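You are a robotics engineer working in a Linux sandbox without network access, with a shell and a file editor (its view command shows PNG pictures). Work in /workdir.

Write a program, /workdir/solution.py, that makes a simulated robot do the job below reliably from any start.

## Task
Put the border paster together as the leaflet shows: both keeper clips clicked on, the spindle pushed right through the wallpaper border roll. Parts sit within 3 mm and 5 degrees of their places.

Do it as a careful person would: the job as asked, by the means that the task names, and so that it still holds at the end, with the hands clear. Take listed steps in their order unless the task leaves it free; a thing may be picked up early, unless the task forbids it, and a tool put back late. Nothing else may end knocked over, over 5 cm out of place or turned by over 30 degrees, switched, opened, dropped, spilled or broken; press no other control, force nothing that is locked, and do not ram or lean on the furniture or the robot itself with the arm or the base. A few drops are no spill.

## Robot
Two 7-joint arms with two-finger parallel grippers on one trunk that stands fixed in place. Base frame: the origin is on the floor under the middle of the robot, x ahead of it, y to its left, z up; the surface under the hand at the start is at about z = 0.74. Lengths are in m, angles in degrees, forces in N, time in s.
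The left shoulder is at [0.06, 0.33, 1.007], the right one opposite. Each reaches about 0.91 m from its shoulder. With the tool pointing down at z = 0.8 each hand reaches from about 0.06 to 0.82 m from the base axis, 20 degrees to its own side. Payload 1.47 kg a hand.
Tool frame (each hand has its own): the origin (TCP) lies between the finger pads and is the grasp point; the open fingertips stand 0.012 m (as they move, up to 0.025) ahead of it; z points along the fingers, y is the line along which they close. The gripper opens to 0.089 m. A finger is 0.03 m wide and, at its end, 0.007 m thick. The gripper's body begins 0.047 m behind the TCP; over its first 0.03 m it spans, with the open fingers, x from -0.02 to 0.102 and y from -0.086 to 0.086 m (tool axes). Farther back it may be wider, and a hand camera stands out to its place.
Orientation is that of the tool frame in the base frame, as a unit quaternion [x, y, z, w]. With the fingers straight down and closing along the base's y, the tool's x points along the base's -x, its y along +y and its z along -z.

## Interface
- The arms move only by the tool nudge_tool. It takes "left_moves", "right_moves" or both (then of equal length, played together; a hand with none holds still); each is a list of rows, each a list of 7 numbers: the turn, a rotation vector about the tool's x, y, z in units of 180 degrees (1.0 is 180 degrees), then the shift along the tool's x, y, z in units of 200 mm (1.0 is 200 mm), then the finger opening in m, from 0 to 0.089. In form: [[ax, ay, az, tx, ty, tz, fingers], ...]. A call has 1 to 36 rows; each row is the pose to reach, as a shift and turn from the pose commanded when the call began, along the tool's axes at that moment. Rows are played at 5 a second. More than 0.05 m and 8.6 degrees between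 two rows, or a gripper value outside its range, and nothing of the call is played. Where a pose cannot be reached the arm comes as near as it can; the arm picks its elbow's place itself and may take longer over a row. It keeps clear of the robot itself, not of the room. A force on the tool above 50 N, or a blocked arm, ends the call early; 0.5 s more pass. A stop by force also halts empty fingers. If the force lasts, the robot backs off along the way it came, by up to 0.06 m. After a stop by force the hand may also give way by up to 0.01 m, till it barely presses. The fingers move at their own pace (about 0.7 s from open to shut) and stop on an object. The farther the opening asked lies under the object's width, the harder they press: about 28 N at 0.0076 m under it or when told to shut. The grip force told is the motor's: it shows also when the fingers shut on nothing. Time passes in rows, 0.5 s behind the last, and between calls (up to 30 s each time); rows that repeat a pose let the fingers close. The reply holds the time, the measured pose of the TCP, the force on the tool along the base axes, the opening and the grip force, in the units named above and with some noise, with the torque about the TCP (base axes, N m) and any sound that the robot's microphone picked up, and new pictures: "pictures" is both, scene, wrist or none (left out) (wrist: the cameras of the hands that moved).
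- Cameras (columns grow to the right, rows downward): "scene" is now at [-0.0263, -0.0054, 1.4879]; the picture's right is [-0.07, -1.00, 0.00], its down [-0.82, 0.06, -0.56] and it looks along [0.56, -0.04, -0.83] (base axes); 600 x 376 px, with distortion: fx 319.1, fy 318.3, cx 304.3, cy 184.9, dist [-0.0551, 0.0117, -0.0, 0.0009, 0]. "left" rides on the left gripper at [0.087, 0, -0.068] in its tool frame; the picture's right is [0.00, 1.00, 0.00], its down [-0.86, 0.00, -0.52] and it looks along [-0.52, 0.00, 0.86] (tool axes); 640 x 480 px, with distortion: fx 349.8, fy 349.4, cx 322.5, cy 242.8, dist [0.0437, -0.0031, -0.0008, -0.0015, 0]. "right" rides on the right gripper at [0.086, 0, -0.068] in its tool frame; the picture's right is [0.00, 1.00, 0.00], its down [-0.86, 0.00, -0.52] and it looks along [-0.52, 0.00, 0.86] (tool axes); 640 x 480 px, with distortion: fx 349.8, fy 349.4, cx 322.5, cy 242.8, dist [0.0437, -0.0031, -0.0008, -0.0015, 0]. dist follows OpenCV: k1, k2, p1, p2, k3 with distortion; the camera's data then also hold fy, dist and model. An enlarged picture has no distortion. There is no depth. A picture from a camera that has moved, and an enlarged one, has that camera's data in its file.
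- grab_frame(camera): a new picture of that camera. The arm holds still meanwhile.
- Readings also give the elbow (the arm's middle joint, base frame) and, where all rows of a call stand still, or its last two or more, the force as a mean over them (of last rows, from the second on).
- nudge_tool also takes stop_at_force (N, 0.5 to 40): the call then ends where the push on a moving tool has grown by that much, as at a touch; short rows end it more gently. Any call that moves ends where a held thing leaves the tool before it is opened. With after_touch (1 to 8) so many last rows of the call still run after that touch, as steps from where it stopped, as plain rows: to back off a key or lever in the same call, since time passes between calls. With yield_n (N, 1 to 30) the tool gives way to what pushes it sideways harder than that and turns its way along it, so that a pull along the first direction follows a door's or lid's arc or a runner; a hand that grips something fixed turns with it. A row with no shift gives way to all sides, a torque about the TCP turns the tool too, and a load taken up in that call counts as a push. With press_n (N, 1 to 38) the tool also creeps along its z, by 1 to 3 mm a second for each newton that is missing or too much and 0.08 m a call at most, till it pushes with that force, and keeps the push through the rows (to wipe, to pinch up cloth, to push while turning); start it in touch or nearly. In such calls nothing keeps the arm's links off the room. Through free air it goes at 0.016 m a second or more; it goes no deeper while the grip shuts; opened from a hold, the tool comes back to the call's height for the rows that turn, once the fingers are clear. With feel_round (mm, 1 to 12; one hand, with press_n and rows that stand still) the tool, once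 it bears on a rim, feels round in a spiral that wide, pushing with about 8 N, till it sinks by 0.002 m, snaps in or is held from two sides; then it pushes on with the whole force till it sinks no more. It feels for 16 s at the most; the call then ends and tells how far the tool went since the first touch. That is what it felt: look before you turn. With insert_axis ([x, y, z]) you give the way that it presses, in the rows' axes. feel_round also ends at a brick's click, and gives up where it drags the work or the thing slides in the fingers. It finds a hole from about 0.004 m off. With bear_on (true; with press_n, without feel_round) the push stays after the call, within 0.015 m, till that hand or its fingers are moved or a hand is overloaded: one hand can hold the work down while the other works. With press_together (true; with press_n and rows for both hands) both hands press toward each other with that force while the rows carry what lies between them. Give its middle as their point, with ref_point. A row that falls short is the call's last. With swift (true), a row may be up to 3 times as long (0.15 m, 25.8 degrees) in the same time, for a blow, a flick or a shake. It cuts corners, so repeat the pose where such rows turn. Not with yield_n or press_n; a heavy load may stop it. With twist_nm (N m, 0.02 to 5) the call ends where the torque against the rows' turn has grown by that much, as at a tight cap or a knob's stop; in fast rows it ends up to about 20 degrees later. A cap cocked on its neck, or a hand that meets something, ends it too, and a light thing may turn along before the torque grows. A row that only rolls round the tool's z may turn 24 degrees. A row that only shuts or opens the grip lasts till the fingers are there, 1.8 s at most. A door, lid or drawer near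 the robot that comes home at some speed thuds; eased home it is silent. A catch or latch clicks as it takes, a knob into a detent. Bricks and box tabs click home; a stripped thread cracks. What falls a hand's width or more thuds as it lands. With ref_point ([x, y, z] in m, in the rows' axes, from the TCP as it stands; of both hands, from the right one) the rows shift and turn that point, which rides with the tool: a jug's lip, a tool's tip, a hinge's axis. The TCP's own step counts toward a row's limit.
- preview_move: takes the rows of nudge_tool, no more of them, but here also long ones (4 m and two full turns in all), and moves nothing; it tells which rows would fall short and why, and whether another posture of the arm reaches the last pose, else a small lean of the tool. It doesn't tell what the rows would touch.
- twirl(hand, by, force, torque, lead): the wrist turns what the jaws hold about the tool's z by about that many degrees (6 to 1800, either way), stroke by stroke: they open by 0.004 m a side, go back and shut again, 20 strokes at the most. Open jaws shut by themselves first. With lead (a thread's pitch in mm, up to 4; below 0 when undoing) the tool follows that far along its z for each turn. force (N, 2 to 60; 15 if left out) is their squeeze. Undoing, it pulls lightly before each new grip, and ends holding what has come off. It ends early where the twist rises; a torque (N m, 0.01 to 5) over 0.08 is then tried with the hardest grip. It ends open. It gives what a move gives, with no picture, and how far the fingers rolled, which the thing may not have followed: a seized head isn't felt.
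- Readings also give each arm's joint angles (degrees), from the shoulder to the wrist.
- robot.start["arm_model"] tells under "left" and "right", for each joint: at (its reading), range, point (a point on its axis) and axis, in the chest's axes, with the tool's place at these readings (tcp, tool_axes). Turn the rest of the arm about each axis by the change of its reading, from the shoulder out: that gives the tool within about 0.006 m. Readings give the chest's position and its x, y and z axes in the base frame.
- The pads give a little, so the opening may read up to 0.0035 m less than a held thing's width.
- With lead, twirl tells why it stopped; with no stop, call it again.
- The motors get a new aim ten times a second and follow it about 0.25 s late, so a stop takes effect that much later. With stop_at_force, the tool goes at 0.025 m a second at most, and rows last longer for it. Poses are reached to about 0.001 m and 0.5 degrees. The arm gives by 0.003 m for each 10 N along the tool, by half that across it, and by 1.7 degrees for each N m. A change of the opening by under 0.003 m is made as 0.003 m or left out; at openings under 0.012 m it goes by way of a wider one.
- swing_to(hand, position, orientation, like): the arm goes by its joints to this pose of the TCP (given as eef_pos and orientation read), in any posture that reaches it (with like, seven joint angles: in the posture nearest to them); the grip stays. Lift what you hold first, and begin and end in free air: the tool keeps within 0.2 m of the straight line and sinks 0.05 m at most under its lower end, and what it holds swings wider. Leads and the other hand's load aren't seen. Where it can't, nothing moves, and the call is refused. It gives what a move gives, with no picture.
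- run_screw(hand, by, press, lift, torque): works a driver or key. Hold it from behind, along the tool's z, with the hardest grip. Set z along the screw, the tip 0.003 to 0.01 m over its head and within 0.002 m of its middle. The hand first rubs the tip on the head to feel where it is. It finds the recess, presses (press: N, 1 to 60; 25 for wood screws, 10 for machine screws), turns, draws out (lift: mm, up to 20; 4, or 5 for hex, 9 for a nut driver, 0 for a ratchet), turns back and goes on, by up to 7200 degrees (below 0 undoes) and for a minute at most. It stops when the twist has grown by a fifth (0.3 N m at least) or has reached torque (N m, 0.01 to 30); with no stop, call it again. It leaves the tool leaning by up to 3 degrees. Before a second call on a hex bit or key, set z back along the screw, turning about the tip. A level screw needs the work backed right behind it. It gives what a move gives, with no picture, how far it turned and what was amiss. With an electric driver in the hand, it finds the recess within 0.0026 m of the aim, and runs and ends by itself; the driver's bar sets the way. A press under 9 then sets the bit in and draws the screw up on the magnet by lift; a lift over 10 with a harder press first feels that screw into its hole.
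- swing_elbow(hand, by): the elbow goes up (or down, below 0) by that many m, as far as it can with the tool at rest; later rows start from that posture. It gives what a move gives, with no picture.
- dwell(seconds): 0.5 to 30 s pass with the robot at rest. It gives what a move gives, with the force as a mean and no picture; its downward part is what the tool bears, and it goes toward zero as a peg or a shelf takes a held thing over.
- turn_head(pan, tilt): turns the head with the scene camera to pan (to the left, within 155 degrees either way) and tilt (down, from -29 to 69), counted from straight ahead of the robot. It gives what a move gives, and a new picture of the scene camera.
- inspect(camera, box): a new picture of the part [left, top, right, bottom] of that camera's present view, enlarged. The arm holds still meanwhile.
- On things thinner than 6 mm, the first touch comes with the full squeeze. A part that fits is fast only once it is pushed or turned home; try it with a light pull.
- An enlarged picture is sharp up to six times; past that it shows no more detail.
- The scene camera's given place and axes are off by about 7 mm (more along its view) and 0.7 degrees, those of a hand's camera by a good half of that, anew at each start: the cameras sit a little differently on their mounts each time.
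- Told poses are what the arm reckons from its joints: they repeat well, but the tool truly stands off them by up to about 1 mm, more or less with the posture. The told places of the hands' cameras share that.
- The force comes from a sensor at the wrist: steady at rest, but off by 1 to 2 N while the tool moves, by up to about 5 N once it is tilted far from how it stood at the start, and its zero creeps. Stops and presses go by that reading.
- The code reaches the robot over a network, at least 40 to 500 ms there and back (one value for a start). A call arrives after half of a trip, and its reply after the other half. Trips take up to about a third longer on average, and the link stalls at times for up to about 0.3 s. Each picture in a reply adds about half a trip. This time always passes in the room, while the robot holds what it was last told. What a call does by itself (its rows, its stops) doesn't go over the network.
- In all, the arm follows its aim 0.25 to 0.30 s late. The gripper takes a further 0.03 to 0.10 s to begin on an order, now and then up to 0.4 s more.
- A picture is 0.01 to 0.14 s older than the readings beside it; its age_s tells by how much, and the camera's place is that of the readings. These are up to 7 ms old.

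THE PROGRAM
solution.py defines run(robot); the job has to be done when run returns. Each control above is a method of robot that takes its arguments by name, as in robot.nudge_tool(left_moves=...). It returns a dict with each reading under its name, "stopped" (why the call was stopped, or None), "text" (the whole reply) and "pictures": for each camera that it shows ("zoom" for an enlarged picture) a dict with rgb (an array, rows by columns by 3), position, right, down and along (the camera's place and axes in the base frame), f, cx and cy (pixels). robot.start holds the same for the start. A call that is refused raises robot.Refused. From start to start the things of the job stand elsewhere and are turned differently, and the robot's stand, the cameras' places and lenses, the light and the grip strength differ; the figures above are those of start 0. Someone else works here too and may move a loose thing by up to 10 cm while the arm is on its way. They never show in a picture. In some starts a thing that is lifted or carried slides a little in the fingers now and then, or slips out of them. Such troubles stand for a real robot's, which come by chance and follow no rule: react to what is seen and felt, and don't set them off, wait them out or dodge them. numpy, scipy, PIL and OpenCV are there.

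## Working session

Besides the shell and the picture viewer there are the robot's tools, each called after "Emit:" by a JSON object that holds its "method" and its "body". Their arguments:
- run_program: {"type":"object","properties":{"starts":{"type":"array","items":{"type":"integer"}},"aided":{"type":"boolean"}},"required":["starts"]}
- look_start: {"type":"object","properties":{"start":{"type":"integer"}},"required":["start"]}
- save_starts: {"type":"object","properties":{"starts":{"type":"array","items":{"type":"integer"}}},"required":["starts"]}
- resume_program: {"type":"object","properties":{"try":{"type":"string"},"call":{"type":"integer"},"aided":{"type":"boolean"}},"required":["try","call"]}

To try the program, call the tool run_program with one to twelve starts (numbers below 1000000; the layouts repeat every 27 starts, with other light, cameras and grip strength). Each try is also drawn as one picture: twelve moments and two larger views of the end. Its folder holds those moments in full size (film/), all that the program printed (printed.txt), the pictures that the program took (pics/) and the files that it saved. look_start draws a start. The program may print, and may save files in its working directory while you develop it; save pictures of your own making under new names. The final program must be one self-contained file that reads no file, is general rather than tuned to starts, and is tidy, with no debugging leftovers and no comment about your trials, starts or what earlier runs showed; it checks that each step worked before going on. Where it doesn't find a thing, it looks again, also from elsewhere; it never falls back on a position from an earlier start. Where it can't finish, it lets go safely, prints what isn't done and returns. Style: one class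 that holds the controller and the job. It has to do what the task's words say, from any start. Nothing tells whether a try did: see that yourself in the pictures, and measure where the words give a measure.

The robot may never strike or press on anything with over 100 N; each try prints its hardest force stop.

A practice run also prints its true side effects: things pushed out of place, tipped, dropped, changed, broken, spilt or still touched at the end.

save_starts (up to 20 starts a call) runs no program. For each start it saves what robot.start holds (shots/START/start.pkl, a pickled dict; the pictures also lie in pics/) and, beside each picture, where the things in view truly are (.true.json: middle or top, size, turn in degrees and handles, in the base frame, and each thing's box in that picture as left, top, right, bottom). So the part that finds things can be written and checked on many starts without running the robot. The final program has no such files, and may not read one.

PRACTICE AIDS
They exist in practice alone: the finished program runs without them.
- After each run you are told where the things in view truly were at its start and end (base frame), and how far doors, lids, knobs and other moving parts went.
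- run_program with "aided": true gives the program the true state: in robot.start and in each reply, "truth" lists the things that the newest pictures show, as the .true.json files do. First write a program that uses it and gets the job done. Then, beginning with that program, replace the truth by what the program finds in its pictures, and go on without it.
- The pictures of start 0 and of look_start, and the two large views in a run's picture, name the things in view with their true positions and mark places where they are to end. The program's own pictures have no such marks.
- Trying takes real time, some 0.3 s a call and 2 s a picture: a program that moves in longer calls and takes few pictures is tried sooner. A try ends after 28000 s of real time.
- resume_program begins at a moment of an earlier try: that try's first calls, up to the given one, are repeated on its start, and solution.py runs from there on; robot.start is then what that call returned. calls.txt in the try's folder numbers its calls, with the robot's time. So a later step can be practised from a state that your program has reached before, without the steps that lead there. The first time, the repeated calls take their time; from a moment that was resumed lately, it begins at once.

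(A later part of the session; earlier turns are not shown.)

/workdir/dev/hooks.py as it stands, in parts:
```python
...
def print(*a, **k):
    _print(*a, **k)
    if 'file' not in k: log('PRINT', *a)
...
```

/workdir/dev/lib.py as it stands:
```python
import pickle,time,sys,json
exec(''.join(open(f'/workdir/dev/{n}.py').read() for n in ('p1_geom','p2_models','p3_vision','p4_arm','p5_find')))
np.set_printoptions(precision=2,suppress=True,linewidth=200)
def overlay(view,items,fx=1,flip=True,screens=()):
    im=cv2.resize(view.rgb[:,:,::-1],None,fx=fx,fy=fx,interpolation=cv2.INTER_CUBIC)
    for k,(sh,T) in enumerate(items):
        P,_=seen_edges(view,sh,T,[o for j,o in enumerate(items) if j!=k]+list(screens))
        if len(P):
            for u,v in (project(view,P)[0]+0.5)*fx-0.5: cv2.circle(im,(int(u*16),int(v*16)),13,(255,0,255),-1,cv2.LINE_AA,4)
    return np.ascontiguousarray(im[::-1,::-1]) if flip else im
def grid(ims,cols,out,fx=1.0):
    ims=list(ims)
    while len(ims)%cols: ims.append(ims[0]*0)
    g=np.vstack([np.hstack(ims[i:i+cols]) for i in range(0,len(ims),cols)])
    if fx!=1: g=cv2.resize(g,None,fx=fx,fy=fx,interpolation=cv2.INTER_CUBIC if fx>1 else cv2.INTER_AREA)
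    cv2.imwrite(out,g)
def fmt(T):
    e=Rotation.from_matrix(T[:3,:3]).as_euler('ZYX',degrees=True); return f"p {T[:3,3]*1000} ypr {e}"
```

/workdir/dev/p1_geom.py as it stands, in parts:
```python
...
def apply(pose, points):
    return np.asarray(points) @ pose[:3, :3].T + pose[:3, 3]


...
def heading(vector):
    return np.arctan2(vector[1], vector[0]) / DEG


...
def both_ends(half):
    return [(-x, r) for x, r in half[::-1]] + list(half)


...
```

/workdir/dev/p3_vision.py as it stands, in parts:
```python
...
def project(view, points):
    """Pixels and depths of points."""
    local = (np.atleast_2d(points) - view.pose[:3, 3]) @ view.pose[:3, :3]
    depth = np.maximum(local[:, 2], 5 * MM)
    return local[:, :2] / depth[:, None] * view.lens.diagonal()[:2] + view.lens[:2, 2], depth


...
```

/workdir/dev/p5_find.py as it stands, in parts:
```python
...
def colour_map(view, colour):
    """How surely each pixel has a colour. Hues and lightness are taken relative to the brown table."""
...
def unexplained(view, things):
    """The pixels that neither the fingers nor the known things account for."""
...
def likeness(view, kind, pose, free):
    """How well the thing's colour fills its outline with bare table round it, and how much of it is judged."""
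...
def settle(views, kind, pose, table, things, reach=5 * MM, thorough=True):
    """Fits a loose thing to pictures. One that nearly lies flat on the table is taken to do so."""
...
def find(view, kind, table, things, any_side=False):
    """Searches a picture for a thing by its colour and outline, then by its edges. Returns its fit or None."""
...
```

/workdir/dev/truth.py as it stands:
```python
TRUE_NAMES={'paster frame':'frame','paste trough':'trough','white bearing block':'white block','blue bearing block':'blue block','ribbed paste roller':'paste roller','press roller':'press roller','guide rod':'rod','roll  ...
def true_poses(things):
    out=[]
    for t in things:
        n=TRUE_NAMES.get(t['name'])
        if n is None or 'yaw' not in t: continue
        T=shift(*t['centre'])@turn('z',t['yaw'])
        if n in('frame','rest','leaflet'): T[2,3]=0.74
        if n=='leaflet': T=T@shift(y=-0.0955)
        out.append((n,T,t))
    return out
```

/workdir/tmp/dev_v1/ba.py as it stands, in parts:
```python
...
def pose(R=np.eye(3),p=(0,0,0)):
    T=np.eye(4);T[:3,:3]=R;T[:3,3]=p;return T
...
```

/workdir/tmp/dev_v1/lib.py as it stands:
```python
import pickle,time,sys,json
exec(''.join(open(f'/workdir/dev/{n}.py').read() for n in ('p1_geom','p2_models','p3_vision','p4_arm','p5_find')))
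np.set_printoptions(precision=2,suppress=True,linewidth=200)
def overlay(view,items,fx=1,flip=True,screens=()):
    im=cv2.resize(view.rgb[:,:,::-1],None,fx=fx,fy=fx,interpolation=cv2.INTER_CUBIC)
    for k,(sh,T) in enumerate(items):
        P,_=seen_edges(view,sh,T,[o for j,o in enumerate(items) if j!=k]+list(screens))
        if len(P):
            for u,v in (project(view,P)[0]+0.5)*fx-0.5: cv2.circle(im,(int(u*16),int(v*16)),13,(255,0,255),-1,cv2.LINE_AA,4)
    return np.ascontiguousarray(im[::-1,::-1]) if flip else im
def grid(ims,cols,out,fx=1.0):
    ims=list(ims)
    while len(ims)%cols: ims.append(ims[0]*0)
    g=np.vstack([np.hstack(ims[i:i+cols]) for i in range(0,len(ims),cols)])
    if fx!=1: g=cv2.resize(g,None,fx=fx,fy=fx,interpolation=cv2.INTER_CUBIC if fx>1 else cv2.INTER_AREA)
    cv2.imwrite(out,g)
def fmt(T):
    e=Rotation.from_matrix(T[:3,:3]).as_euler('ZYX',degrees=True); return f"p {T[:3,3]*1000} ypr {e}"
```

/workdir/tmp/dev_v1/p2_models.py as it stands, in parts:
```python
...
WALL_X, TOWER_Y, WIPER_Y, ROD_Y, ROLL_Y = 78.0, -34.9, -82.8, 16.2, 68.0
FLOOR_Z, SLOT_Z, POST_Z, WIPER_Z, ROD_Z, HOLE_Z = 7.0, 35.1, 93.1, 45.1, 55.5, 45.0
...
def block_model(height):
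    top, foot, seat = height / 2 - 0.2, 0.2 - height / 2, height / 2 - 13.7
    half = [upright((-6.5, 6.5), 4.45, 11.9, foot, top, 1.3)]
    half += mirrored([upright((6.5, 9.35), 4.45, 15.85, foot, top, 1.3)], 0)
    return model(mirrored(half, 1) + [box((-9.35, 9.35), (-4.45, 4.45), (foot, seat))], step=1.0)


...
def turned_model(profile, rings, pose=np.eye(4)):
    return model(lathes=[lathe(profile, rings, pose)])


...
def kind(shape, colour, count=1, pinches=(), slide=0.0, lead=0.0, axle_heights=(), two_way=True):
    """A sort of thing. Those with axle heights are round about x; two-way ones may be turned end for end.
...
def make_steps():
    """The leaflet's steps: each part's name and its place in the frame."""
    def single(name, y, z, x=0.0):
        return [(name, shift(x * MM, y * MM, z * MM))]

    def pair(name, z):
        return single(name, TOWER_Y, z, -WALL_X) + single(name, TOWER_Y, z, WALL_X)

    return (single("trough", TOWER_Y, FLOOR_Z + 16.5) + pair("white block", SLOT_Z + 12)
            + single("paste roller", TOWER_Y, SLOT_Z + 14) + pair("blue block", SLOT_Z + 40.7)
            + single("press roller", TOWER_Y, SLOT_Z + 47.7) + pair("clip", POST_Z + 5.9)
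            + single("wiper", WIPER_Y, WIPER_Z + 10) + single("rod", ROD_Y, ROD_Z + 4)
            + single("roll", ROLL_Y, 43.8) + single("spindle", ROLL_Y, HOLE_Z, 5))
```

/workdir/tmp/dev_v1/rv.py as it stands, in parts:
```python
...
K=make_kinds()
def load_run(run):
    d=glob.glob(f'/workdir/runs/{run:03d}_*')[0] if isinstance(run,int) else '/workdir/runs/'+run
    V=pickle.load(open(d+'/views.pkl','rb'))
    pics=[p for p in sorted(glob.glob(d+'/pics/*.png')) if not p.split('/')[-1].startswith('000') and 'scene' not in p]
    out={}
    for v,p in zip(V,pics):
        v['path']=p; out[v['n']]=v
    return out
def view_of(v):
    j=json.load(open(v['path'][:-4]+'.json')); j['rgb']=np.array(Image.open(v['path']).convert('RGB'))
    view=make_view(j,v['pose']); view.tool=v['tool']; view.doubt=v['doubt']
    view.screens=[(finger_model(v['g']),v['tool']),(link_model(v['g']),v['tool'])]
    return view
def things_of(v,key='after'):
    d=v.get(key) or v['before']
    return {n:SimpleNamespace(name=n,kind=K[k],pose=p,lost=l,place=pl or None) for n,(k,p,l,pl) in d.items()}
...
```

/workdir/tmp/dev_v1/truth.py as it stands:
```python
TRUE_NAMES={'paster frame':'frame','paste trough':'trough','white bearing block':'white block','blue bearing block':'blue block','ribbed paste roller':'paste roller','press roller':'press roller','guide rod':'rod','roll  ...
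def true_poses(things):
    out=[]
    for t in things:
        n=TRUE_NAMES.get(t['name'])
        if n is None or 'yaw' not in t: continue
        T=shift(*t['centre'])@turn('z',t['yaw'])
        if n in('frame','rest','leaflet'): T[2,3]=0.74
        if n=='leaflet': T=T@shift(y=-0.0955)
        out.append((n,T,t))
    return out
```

Emit:
{"method": "run_program", "body": {"starts": [0], "aided": true}}

```text
start 0: the program ran to its end; ended at 472 s after 249 calls; force stops 0; side effects: none; picture: runs/012_start0/film.png
truly, at the start (base frame, m): paster frame middle [0.479, -0.029, 0.791], turned -90.0 degrees; paste trough middle [0.508, -0.27, 0.756], turned 106.0 degrees; white bearing block middle [0.605, -0.265, 0.752], turned -82.0 degrees; blue bearing block middle [0.499, -0.167, 0.757], turned -81.0 degrees; white bearing block middle [0.696, -0.265, 0.752], turned 118.0 degrees; blue bearing block middle [0.39, -0.359, 0.757], turned 50.0 degrees; ribbed paste roller middle [0.31, 0.046, 0.762], turned -81.0 degrees; press roller middle [0.427, 0.252, 0.772], turned -78.0 degrees; guide rod middle [0.588, 0.287, 0.75], turned 26.0 degrees; roll spindle middle [0.546, 0.269, 0.772], turned -78.0 degrees; wiper bar middle [0.312, -0.15, 0.75], turned 73.0 degrees; wallpaper border roll middle [0.593, -0.464, 0.766], turned -18.0 degrees; keeper clip middle [0.322, -0.306, 0.746], turned 105.0 degrees; keeper clip middle [0.45, -0.431, 0.746], turned -107.0 degrees; roller rest middle [0.452, 0.257, 0.758], turned -78.0 degrees; leaflet middle [0.758, 0.011, 0.873], turned -85.0 degrees
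truly, at the end (base frame, m): paster frame middle [0.479, -0.029, 0.791], turned -90.0 degrees; paste trough middle [0.444, -0.03, 0.764], turned -90.0 degrees; white bearing block middle [0.444, 0.049, 0.788], turned 90.0 degrees; blue bearing block middle [0.445, -0.107, 0.817], turned 90.0 degrees; white bearing block middle [0.445, -0.108, 0.788], turned 90.0 degrees; blue bearing block middle [0.444, 0.049, 0.817], turned -90.0 degrees; ribbed paste roller middle [0.445, -0.031, 0.792], turned 90.0 degrees; press roller middle [0.444, -0.029, 0.826], turned 90.0 degrees; guide rod middle [0.588, 0.287, 0.75], turned 26.0 degrees; roll spindle middle [0.546, 0.269, 0.772], turned -78.0 degrees; wiper bar middle [0.396, -0.031, 0.796], turned -90.0 degrees; wallpaper border roll middle [0.593, -0.464, 0.766], turned -18.0 degrees; keeper clip middle [0.444, -0.108, 0.84], turned -90.0 degrees; keeper clip middle [0.444, 0.048, 0.84], turned 91.0 degrees; yellow tester pot middle [0.445, -0.56, 0.755], turned -60.0 degrees; green mailer left inner wall middle [0.386, -0.676, 0.741], turned to -0.0 degrees (shut 90.0, open 0.0)
truly, parts that move: green mailer left inner wall turns from 90 (shut) to 0 (open) degrees: -0 at the start, -0 to -0 on the way, -0 at the end
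Setback: found no way to take the rod.
Setback: found no way to take the rod.
Setback: found no way to take the rod.
Setback: found no way to take the rod.
Setback: found no way to take the rod.
Setback: found no way to take the rod.
Not done: rod, roll, spindle
```

```bash
cd /workdir; cat runs/012_start0/log.txt
```

```text
[11]   #5 discover  new frame[-11, 5, 2] unfound ['leaflet']
[11]   #6 discover  new leaflet? unfound []
[18]   #8 discover  new frame[1, 0, -6] unfound []
[28] mount right [-0.4, 4.8, -4.5, 0.1, -0.1, 0.3] table 0.7405 frame [478.59 -29.47 740.54] -89.77 [0, 0, 1]
[49] mount left [-1.1, -0.3, 2.9, -0.4, -0.4, 0.4] table 0.74 frame [478.51 -29.4  739.99] -89.63 [0, 0, 0]
[62]   #32 discover  new clip 1[0, 1, 0] clip 2[1, 0, 0] paste roller[-3, 0, -3] white block 1[-1, 1, 0] white block 2[-1, 1, 0] roll[-1, 4, 6] blue block 1[1, 0, 0] press roller[0, -1, -3] rest? wiper[0, 1, 0] spindle[-2, 8, -25] blue block 2[0, 0, 0] trough[0, 0, 0] rod[-206, -303, -1] unfound []
[62] STEP trough #32
[90]   took right cost 0.6 tilt 0 gaps 24/8 g 55.9 F 27.8 q [8, 16, 0, 133, 0, 31, 81]
[97]   #43 held 0.82/368 slid [0.0, 0.3, -0.1] frame [0.5, 0.7, 0.4, 0.1, -0.1, -0.1] off [-0.1, -0.5, 106.9, -0.1, -0.0, -0.0]
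[102]   #45 held 0.88/342 slid [0.0, -0.1, 0.1] off [0.3, 0.4, 20.2, -0.1, -0.0, -0.0]
[105]   #47 held 0.84/314 slid [0.0, -0.0, 0.0] off [-0.8, 0.5, 0.4, 0.0, 0.1, -0.0]
[109]   #51 fitted 0.93/352 [-0.2, 0.5, 0.7, -0.3, 0.5, 0.1] true [0, 0, 0]
[109] STEP white block 1 #51
[122]   took right cost 0.4 tilt 0 gaps 24/8 g 18.7 F 27.6 q [7, 30, 0, 110, 0, 40, -1]
[128]   #63 held 0.97/247 slid [0.0, 0.2, 0.3] off [0.3, -0.3, 79.5, -0.3, -0.1, 0.0]
[135]   #65 held 0.89/57 slid [0.6, -0.4, 0.5] off [-0.2, -0.9, 1.2, -0.3, -0.1, -0.1]
[139]   #69 fitted 0.85/163 [-0.5, 0.1, 0.5, 0.1, 0.0, -0.1] true [0, -1, -1]
[139] STEP white block 2 #69
[152]   took right cost 0.4 tilt 0 gaps 24/8 g 18.7 F 28.1 q [6, 46, 0, 82, 0, 51, -22]
[159]   #82 held 0.97/247 slid [-0.1, 0.2, 0.7] off [-0.0, 0.1, 79.7, -0.6, 0.1, 0.1]
[165]    #83 feel 6 stop short 1.7 [-0.1, -0.1, 0.1]
[165]   #84 held 0.96/49 slid [0.2, -0.1, 0.5] off [0.2, -0.4, 1.4, -0.6, 0.1, 0.1]
[169]   #88 fitted 0.86/158 [0.3, -0.3, 1.1, 0.4, 0.2, -0.3] true [0, -1, -1]
[169] STEP paste roller #88
[177]   #93 observe paste roller [1, -1, -1] moved paste roller5
[185]   took right cost 1.6 tilt 12 gaps 24/8 g 43.7 F 28.0 q [58, 13, 0, 140, -25, 21, -18]
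[193]   #101 held 0.88/252 slid [-0.1, 1.0, 0.3] off [0.6, 0.3, 87.1, -0.0, -0.4, -0.0]
[196]   #103 held 0.85/252 slid [-0.0, -0.0, -0.1] off [0.2, -0.0, 25.8, 0.1, 0.3, -0.0]
[200]    #104 feel 6 stop short 3.5 [-0.1, 0.5, -0.1]
[200]   #105 held 0.88/241 slid [0.0, -0.1, -0.1] off [-0.4, 0.7, 2.4, 0.3, -0.2, -0.0]
[204]   #109 fitted 0.88/255 [-0.5, 0.7, 1.6, 0.0, -0.4, 0.0] true [-1, 0, -3]
[204] STEP blue block 2 #109
[216]   #114 discover blue block 2 new unfound ['clip 1']
[222]   took right cost 0.3 tilt 0 gaps 24/8 g 18.7 F 27.7 q [-5, -3, 0, 157, 0, 26, -145]
[230]   #121 held 0.99/287 slid [0.1, 0.3, 0.7] off [-0.3, 0.2, 54.7, 0.9, 0.3, 0.0]
[234]   #123 held 0.94/195 slid [0.4, -0.3, 0.4] off [-0.3, 0.6, 0.7, 0.9, 0.2, -0.0]
[238]   #127 fitted 0.93/286 [-0.4, 0.5, 1.1, -0.7, 0.1, -0.1] true [-1, -1, -1]
[238] SEARCH clip 1 #127
[242]   #129 discover clip 1 new pot? unfound []
[242] ASIDE blue block 1 #129 [ 509. -210.  757.] -90
[257]   took right cost 0.0 tilt 0 gaps 24/8 g 32.0 F 28.1 q [20, 18, 0, 129, 0, 33, 102]
[266]    #139 feel 4 stop short 2.0 [0.1, 0.6, 0.1]
[270] STEP blue block 1 #143
[280]   took right cost 0.2 tilt 0 gaps 24/8 g 19.2 F 28.1 q [15, 17, 0, 130, 0, 33, 15]
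[286]   #154 held 0.97/318 slid [-0.4, 0.3, 0.5] off [0.1, -0.9, 56.2, 0.5, -0.0, -0.1]
[291]   #156 held 0.91/227 slid [-0.2, 0.2, 0.2] off [-0.1, 0.2, 0.6, 0.2, 0.1, -0.1]
[295]   #160 fitted 0.91/286 [-0.1, 0.3, 1.1, -0.8, -0.4, -0.2] true [-1, -1, -1]
[295] STEP press roller #160
[300]   #163 observe press roller [0, 1, -2] moved
[307]   took right cost 0.0 tilt 1 gaps 24/8 g 23.7 F 27.7 q [58, 57, 0, 60, 0, 63, 137]
[314]   #170 held 0.87/181 slid [0.4, -1.0, 0.1] off [-0.1, 0.6, 44.6, 0.0, 0.2, 0.0]
[316]   #172 held 0.84/182 slid [-0.3, 0.6, -0.5] off [0.3, -0.7, 25.3, 0.0, -0.3, 0.0]
[320]    #173 feel 6 stop short 3.6 [-0.2, 0.3, 0.4]
[320]   #174 held 0.80/166 slid [-0.0, -0.0, -0.1] off [-0.4, -0.0, 2.2, 0.1, 0.1, 0.0]
[324]   #178 fitted 0.82/234 [0.1, -0.1, 0.5, 0.0, -0.3, 0.0] true [0, -1, -3]
[324] STEP clip 1 #178
[335]   took right cost 1.3 tilt 0 gaps 24/8 g 17.9 F 27.6 q [-15, 10, 0, 143, 0, 27, 2]
[342]   #188 held 0.99/160 slid [-0.4, 0.0, 0.4] frame [-0.7, 0.5, 0.2, -0.0, 0.0, -0.0] off [0.4, -0.1, 21.3, -0.5, 0.0, -0.2]
[344]    #189 feel 6 stop short 10.6 [0.0, 0.2, 0.7]
[347]    #190 feel 28 stop short 20.4 [-1.0, -0.1, -0.4]
[348]   #192 held 0.99/161 slid [0.1, -0.2, 0.3] off [-0.4, -0.2, 9.0, -0.3, 0.0, 0.2]
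[351]   #195 held 0.99/161 slid [-0.1, 0.0, 0.0] off [-0.2, 0.3, 22.1, -0.2, 0.1, 0.2]
[353]    #196 feel 6 stop short 10.4 [-0.4, 0.4, -0.1]
[356]    #197 feel 28 stop short 20.6 [-0.3, 0.0, -0.5]
[357]   #199 held 1.00/161 slid [0.0, -0.2, 0.3] off [-0.4, -0.4, 9.1, -0.2, -0.0, 0.3]
[361]   #202 held 1.00/161 slid [-0.1, 0.0, -0.0] off [0.0, -0.1, 23.0, -0.1, -0.0, 0.3]
[363]    #203 feel 6 stop short 10.3 [0.2, 0.8, 0.2]
[363]    #204 heard: snap ["right joints allow a turn about the tool's z of", 'heard']
[367]    #204 feel 28 ran short 13.1 [-9.2, -8.5, 23.3]
[368]   #206 held 0.98/160 slid [0.1, -0.1, 0.2] off [0.1, -0.9, 1.3, -0.3, 0.0, 0.2]
[371]   #210 fitted 0.99/227 [0.1, -0.6, 1.3, 0.1, 0.1, 0.4] true [0, 0, -1]
[371] STEP clip 2 #210
[389]   took left cost 1.3 tilt 0 gaps 24/8 g 17.9 F 28.4 q [68, 58, 0, 62, 0, 60, -97]
[396]   #221 held 0.95/159 slid [-0.3, -0.6, 1.2] frame [0.3, -1.2, -0.4, -0.1, -0.1, 0.2] off [0.3, 0.3, 22.8, 1.3, -0.1, -0.4]
[399]    #222 feel 6 stop short 3.9 [0.5, 0.1, 0.5]
[399]    #223 heard: snap ["left joints allow a turn about the tool's z of", 'heard']
[401]    #223 feel 28 ran short 13.7 [-6.5, 9.2, 22.1]
[402]   #225 held 0.92/160 slid [0.0, -0.1, 0.2] off [-0.1, 1.1, 1.8, 0.6, -0.2, 0.1]
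[406]   #229 fitted 1.00/226 [-0.1, 0.6, 1.0, -0.7, -0.3, 0.1] true [-1, 0, -1]
[406] STEP wiper #229
[420]   took left cost 1.9 tilt 0 gaps 24/8 g 14.0 F 27.8 q [62, 29, 0, 112, 0, 39, -44]
[428]   #240 held 0.96/313 slid [-0.3, 0.0, 0.3] frame [-0.1, 0.6, 0.7, -0.0, -0.0, 0.1] off [-0.1, -0.9, 68.7, -0.1, 0.4, -0.4]
[431]   #242 held 0.94/313 slid [-0.1, 0.2, -0.0] off [-0.2, -0.4, 31.9, -0.1, -0.1, -0.1]
[434]    #243 feel 6 ran short 2.1 [0.8, -1.1, 3.2]
[434]   #244 held 0.95/303 slid [-0.0, -0.0, 0.0] off [0.6, 0.2, 0.9, 0.1, -0.0, -0.1]
[438]   #248 fitted 0.97/356 [0.5, 0.1, 1.0, 0.0, 0.1, -0.1] true [0, 1, -1]
[438] PRINT Setback: found no way to take the rod.
[438] PRINT Setback: found no way to take the rod.
[438] PRINT Setback: found no way to take the rod.
[438] PRINT Setback: found no way to take the rod.
[438] PRINT Setback: found no way to take the rod.
[438] PRINT Setback: found no way to take the rod.
[472] PRINT Not done: rod, roll, spindle
[472] END cpu 125
```

```bash
cd /workdir; python3 - <<'EOF'
exec(open('dev/rv.py').read().split("if __name__")[0])
V=load_run(12); print(list(V)[:16])
ims=[]
ns=[n for n in V if n<=32][-4:]
T=things_of(V[32])
for n in ns:
    ims.append(overlay(view_of(V[n]),[(t.kind.shape,t.pose) for t in T.values() if t.name in('rod','spindle','leaflet','rest','roll')],1,True))
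grid(ims,2,'tmp/v.png')
EOF
```

```text
[8, 10, 12, 14, 17, 19, 21, 23, 25, 27, 30, 32, 35, 43, 45, 47]Traceback (most recent call last):
  File "<stdin>", line 7, in <module>
  File "<string>", line 17, in view_of
TypeError: make_view() missing 1 required positional argument: 'doubt'
```

View /workdir/tmp/v.png

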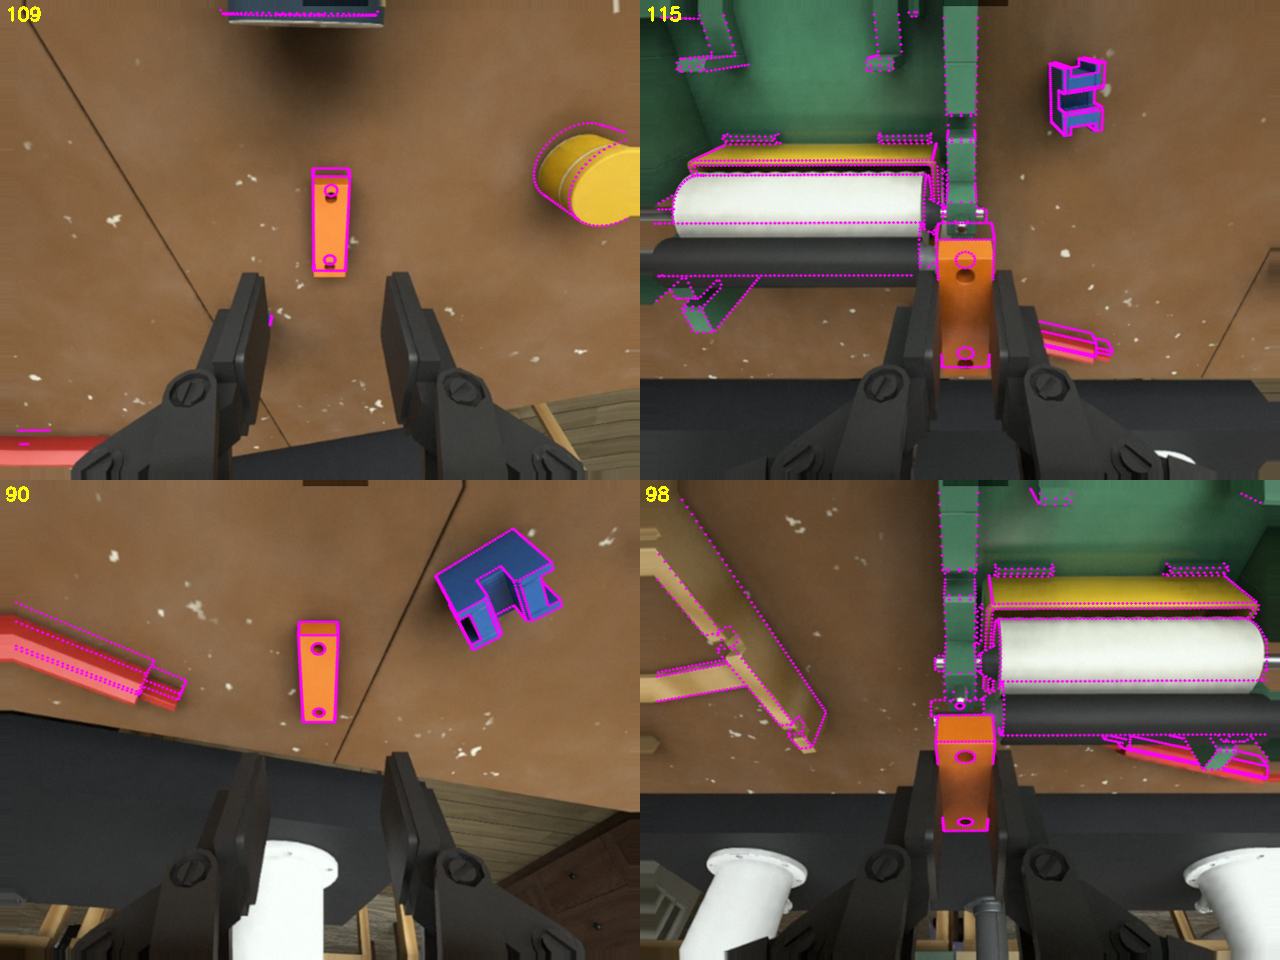

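```bash
cd /workdir; sed -i "s/view=make_view(j,v\['pose'\]); view.tool=v\['tool'\]; view.doubt=v\['doubt'\]/view=make_view(j,v['pose'],v['doubt']); view.tool=v['tool']/" dev/rv.py; rm tmp/v.png; python3 - <<'EOF'
exec(open('dev/rv.py').read().split("if __name__")[0])
V=load_run(12)
ims=[]
ns=[n for n in V if n<=32][-4:]
T=things_of(V[32])
for n in ns:
    ims.append(overlay(view_of(V[n]),[(t.kind.shape,t.pose) for t in T.values() if t.name in('rod','spindle','leaflet','rest','roll')],1,True))
grid(ims,2,'tmp/v.png')
print(fmt(T['leaflet'].pose))
EOF
```

```text
p [653.25   8.26 736.52] ypr [-85.08   0.39  -0.13]
```

View /workdir/tmp/v.png

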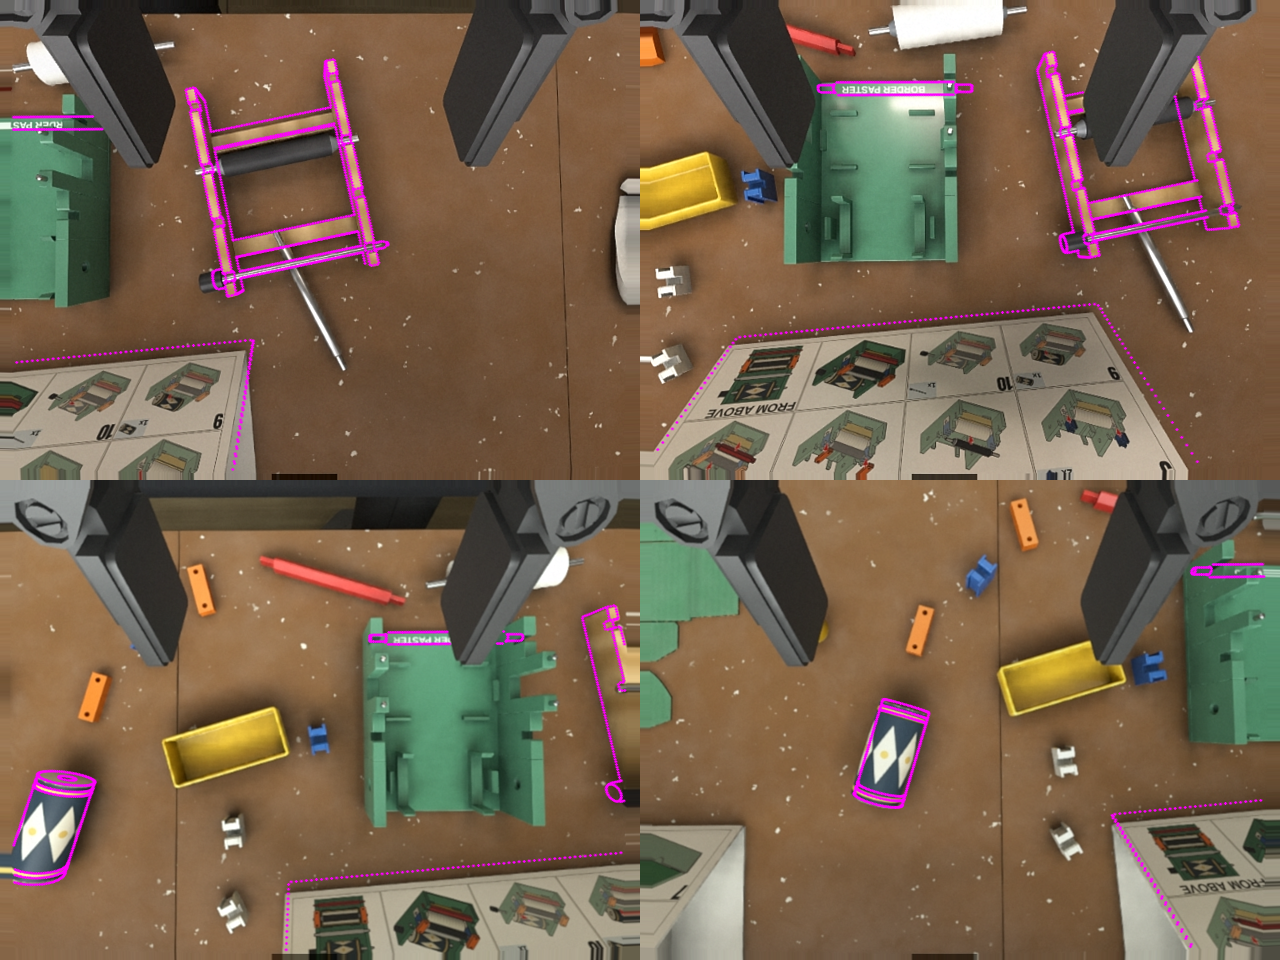

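```bash
cd /workdir; python3 - <<'EOF'
exec(open('dev/rv.py').read().split("if __name__")[0])
V=load_run(12); print([n for n in V if 50<n<165])
def crop(n,name,half=60,fx=4,ov=True):
    v=V[n]; view=view_of(v); t=things_of(v)[name]
    c=project(view,t.pose[:3,3])[0][0].astype(int)
    out=[]
    for items in ([],[(t.kind.shape,t.pose)]):
        im=overlay(view,items,fx,False); im=cv2.copyMakeBorder(im,400,400,400,400,0)
        out.append(im[400+(c[1]-half)*fx:400+(c[1]+half)*fx,400+(c[0]-half)*fx:400+(c[0]+half)*fx])
    return out
ims=crop(132 if 132 in V else [n for n in V if 129<n<139][0],'blue block 1',50)+crop(88,'white block 2',50)[:1]+crop(109,'white block 1',50)[:1]+crop(63,'white block 1',50)
grid(ims,3,'tmp/v.png')
EOF
```

```text
[51, 56, 63, 65, 69, 74, 82, 84, 88, 93, 101, 103, 105, 109, 114, 121, 123, 127, 129, 132, 138, 143, 146, 154, 156, 160, 163]
```

View /workdir/tmp/v.png

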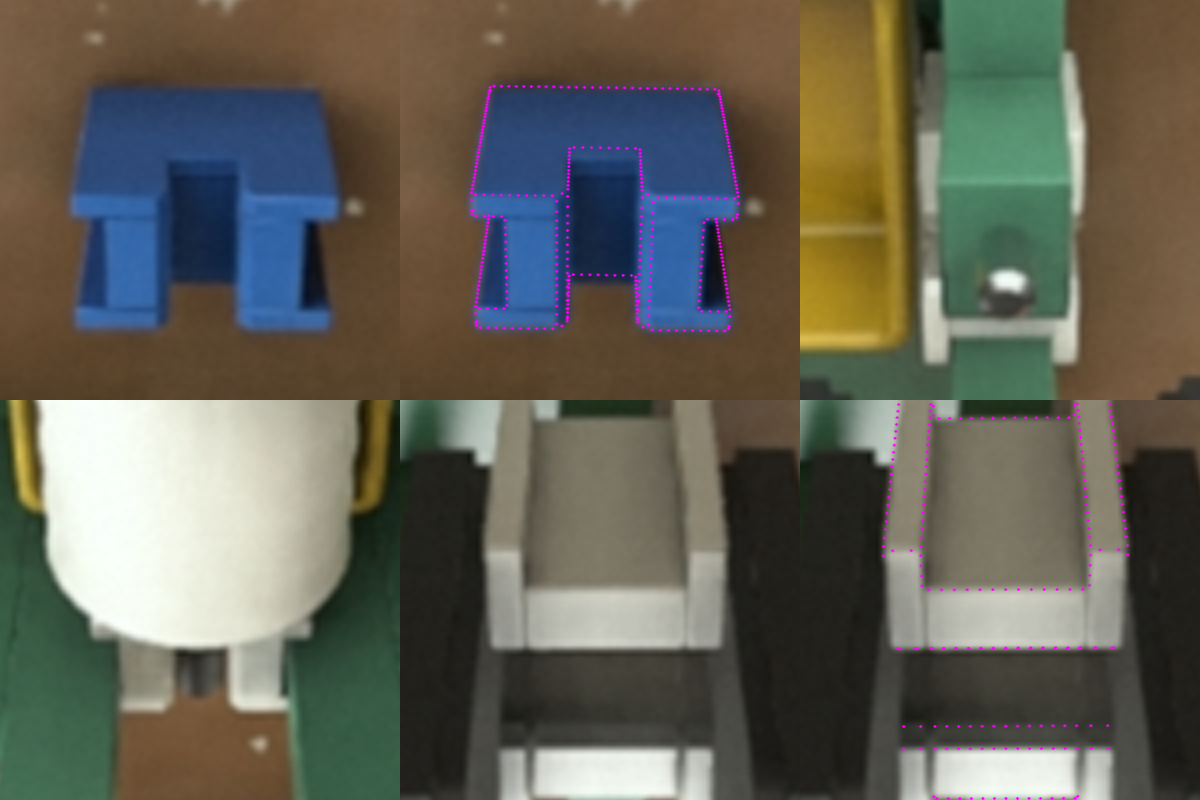

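```bash
cd /workdir; python3 - <<'EOF'
p='dev/p2_models.py'; s=open(p).read()
s=s.replace("height / 2 - 13.7","height / 2 - 11")
a=s.index('    return (single("trough"')
s=s[:a]+'''    return (single("trough", TOWER_Y, 24) + pair("white block", 47.7) + single("paste roller", TOWER_Y, 52)
            + pair("blue block", 76.6) + single("press roller", TOWER_Y, 85.7) + pair("clip", 100)
            + single("wiper", WIPER_Y, 55.8) + single("rod", ROD_Y, 60) + single("roll", ROLL_Y, 44)
            + single("spindle", ROLL_Y, HOLE_Z, 5))
'''
open(p,'w').write(s)
EOF
python3 - <<'EOF'
exec(open('dev/rv.py').read().split("if __name__")[0])
V=load_run(12); T=things_of(V[32])
tr={n:P for n,P,_ in true_poses(V[25]['truth'])}
_m=merit
def merit(view,kind,fit,free,ls=0):
    r=_m(view,kind,fit,free,ls); print('   ',((fit.pose-tr[kind.name])[:3,3]*1000).round(),round(heading(fit.pose[:,0])),f"share {fit.share:.2f}",np.round(likeness(view,kind,fit.pose,free),2),round(r,2)); return r
ims=[]
for n in (25,27):
    view=view_of(V[n])
    for name in ('spindle','rod'):
        o=[t for k,t in T.items() if k not in('rod','spindle')]
        print(n,name); find(view,K[name],0.74,o)
        free=unexplained(view,o); print('  true:'); merit(view,K[name],settle([view],K[name],tr[name],0.74,o),free)
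    c=project(view,tr['rod'][:3,3])[0][0].astype(int); sl=np.s_[max(0,c[1]-90):c[1]+130,max(0,c[0]-130):c[0]+130]
    for im in (view.rgb[:,:,::-1],cv2.cvtColor((colour_map(view,'grey')*(0.4+0.6*free)*255).astype(np.uint8),cv2.COLOR_GRAY2BGR)): ims.append(cv2.resize(im[sl],(520,440)))
grid(ims,2,'tmp/v.png')
EOF
```

```text
25 spindle
    [-1.  1. -0.] -78 share 0.60 [0.8  0.98] 0.18
    [  2.  -7. -25.] -78 share 0.55 [0.82 0.99] 0.16
    [ 1. -2. -1.] 103 share 0.45 [0.61 0.9 ] 0.0
    [ -1.   5. -25.] 102 share 0.43 [0.64 0.91] 0.01
    [ 52.  21. -25.] -153 share 0.48 [0.63 0.86] 0.03
  true:
    [-1.  1. -0.] -78 share 0.60 [0.8  0.98] 0.18
25 rod
    [-0.  1. -2.] 28 share 0.44 [0.57 0.99] -0.02
    [-10.  -1.  22.] 28 share 0.39 [0.48 0.96] -0.1
    [-29. -54.  -1.] 102 share 0.42 [0.39 0.97] -0.12
    [-3. -0. -1.] 28 share 0.40 [0.53 0.98] -0.06
    [-31. -47.  22.] 102 share 0.43 [0.35 0.97] -0.14
  true:
    [-0.  1. -0.] 28 share 0.46 [0.54 0.99] -0.03
27 spindle
    [-1.  0. -1.] -79 share 0.71 [0.74 1.  ] 0.21
    [ -2.   8. -25.] -79 share 0.71 [0.76 1.  ] 0.22
    [ -2.  11. -25.] 101 share 0.71 [0.53 0.87] 0.11
    [  1. -11.  -0.] 101 share 0.49 [0.51 0.86] -0.02
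    [ 52.  24. -24.] -154 share 0.50 [0.6  0.89] 0.02
  true:
    [-1.  0. -1.] -79 share 0.70 [0.74 1.  ] 0.21
27 rod
    [-4. -3. -1.] 27 share 0.46 [0.7  0.98] 0.05
    [ -8. -19.  21.] 26 share 0.32 [0.66 0.96] -0.04
    [-0.  1. -0.] 25 share 0.24 [0.69 0.98] -0.1
    [ -8. -19.  21.] 26 share 0.32 [0.66 0.96] -0.04
    [-35. -38.  -1.] 103 share 0.31 [0.44 0.97] -0.16
  true:
    [-1.  2.  0.] 26 share 0.54 [0.45 0.98] -0.03
```

View /workdir/tmp/v.png

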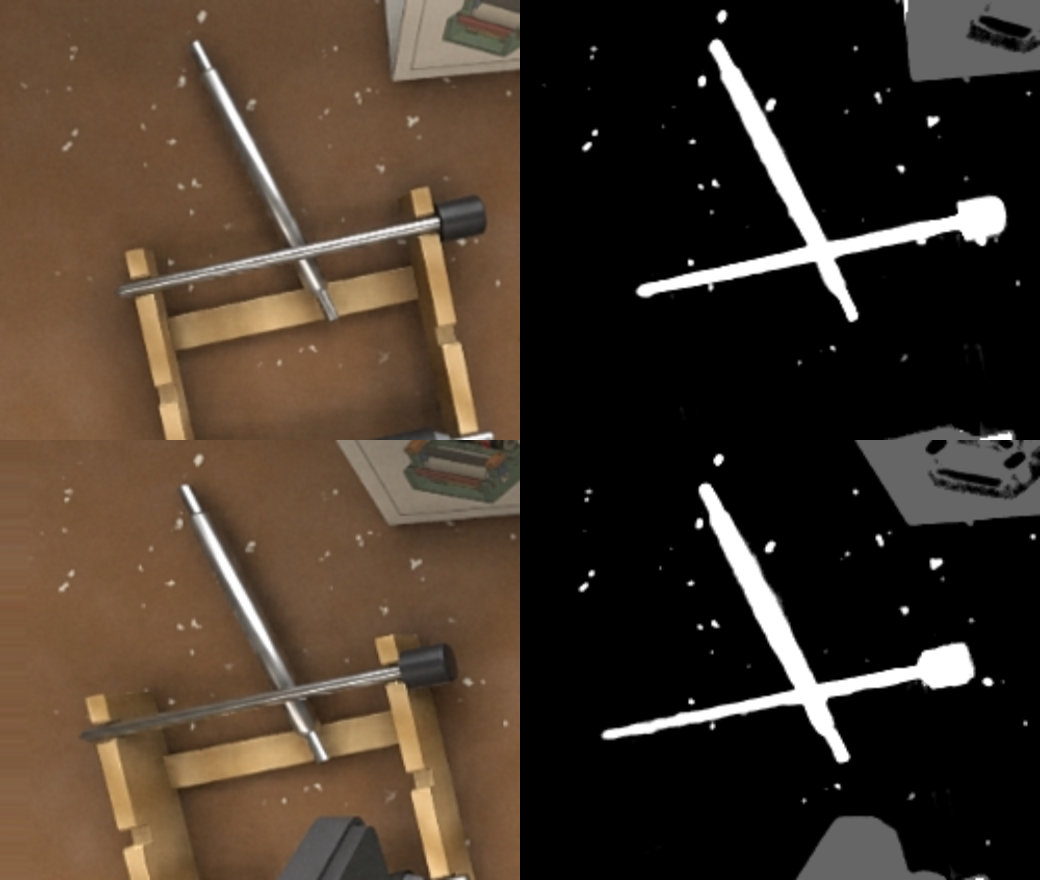

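```bash
cd /workdir; python3 - <<'EOF'
exec(open('dev/rv.py').read().split("if __name__")[0])
V=load_run(12); T=things_of(V[32])
tr={n:P for n,P,_ in true_poses(V[25]['truth'])}
T['spindle'].pose=tr['spindle']; o=[t for k,t in T.items() if k!='rod']
for r in (6.9,6.3,5.8,5.3,4.8):
    k=K['rod']; k.shape=turned_model(both_ends([(68.5,r),(71,4.3),(71,3.7),(88.3,3.7),(89,3.3)]),both_ends([(71,4.3),(89,3.3)]))
    out=[]
    for n in (25,27,163):
        view=view_of(V[n]); free=unexplained(view,o); f=settle([view],k,tr['rod'],0.74,o)
        out.append(f"{((f.pose-tr['rod'])[:3,3]*1000).round(1)} s{f.share:.2f}/{f.count} c{likeness(view,k,f.pose,free)[0]:.2f}")
    print(r,*out)
EOF
```

```text
6.9 [-0.2  1.4 -0.5] s0.49/185 c0.57 [-1.   2.2  0.7] s0.53/190 c0.46 [-0.4  3.4  0.2] s0.40/107 c0.44
6.3 [ 0.   0.9 -0.6] s0.45/184 c0.65 [-0.8  1.8  0.5] s0.50/189 c0.51 [-0.2  2.7  0.4] s0.44/106 c0.48
5.8 [ 0.3  0.6 -0.1] s0.44/183 c0.69 [-0.7  1.6 -0.1] s0.46/190 c0.57 [0.2 2.3 0.2] s0.44/105 c0.52
5.3 [-2.5 -1.4 -0.3] s0.52/184 c0.80 [-0.5  1.1 -0.5] s0.56/190 c0.66 [-1.1  1.1  0.1] s0.51/108 c0.57
4.8 [ 0.8 -0.5 -0.3] s0.56/184 c0.84 [-0.2  0.6 -0.3] s0.68/191 c0.73 [1.1 1.6 0. ] s0.49/105 c0.66
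```

```bash
cd /workdir; python3 - <<'EOF'
exec(open('dev/rv.py').read().split("if __name__")[0])
V=load_run(12); T=things_of(V[32])
tr={n:(P,t) for n,P,t in true_poses(V[25]['truth'])}
print(tr['rod'][1]); print(tr['spindle'][1])
ims=[]
for n in (163,25):
    view=view_of(V[n]); c=project(view,apply(tr['rod'][0],[-0.05,0,0]))[0][0].astype(int); fx=5
    for items in ([],[(K['rod'].shape,tr['rod'][0])]):
        im=cv2.copyMakeBorder(overlay(view,items,fx,False),400,400,400,400,0)
        ims.append(im[400+(c[1]-45)*fx:400+(c[1]+45)*fx,400+(c[0]-55)*fx:400+(c[0]+55)*fx])
grid(ims,2,'tmp/v.png')
EOF
```

```text
{'name': 'guide rod', 'centre': [0.588, 0.287, 0.75], 'size': [0.178, 0.014, 0.014], 'yaw': 26.0, 'tilt': 16, 'foot_top_z': [0.737, 0.762]}
{'name': 'roll spindle', 'centre': [0.546, 0.269, 0.772], 'size': [0.202, 0.022, 0.022], 'yaw': -78.0, 'tilt': 0, 'foot_top_z': [0.761, 0.783]}
```

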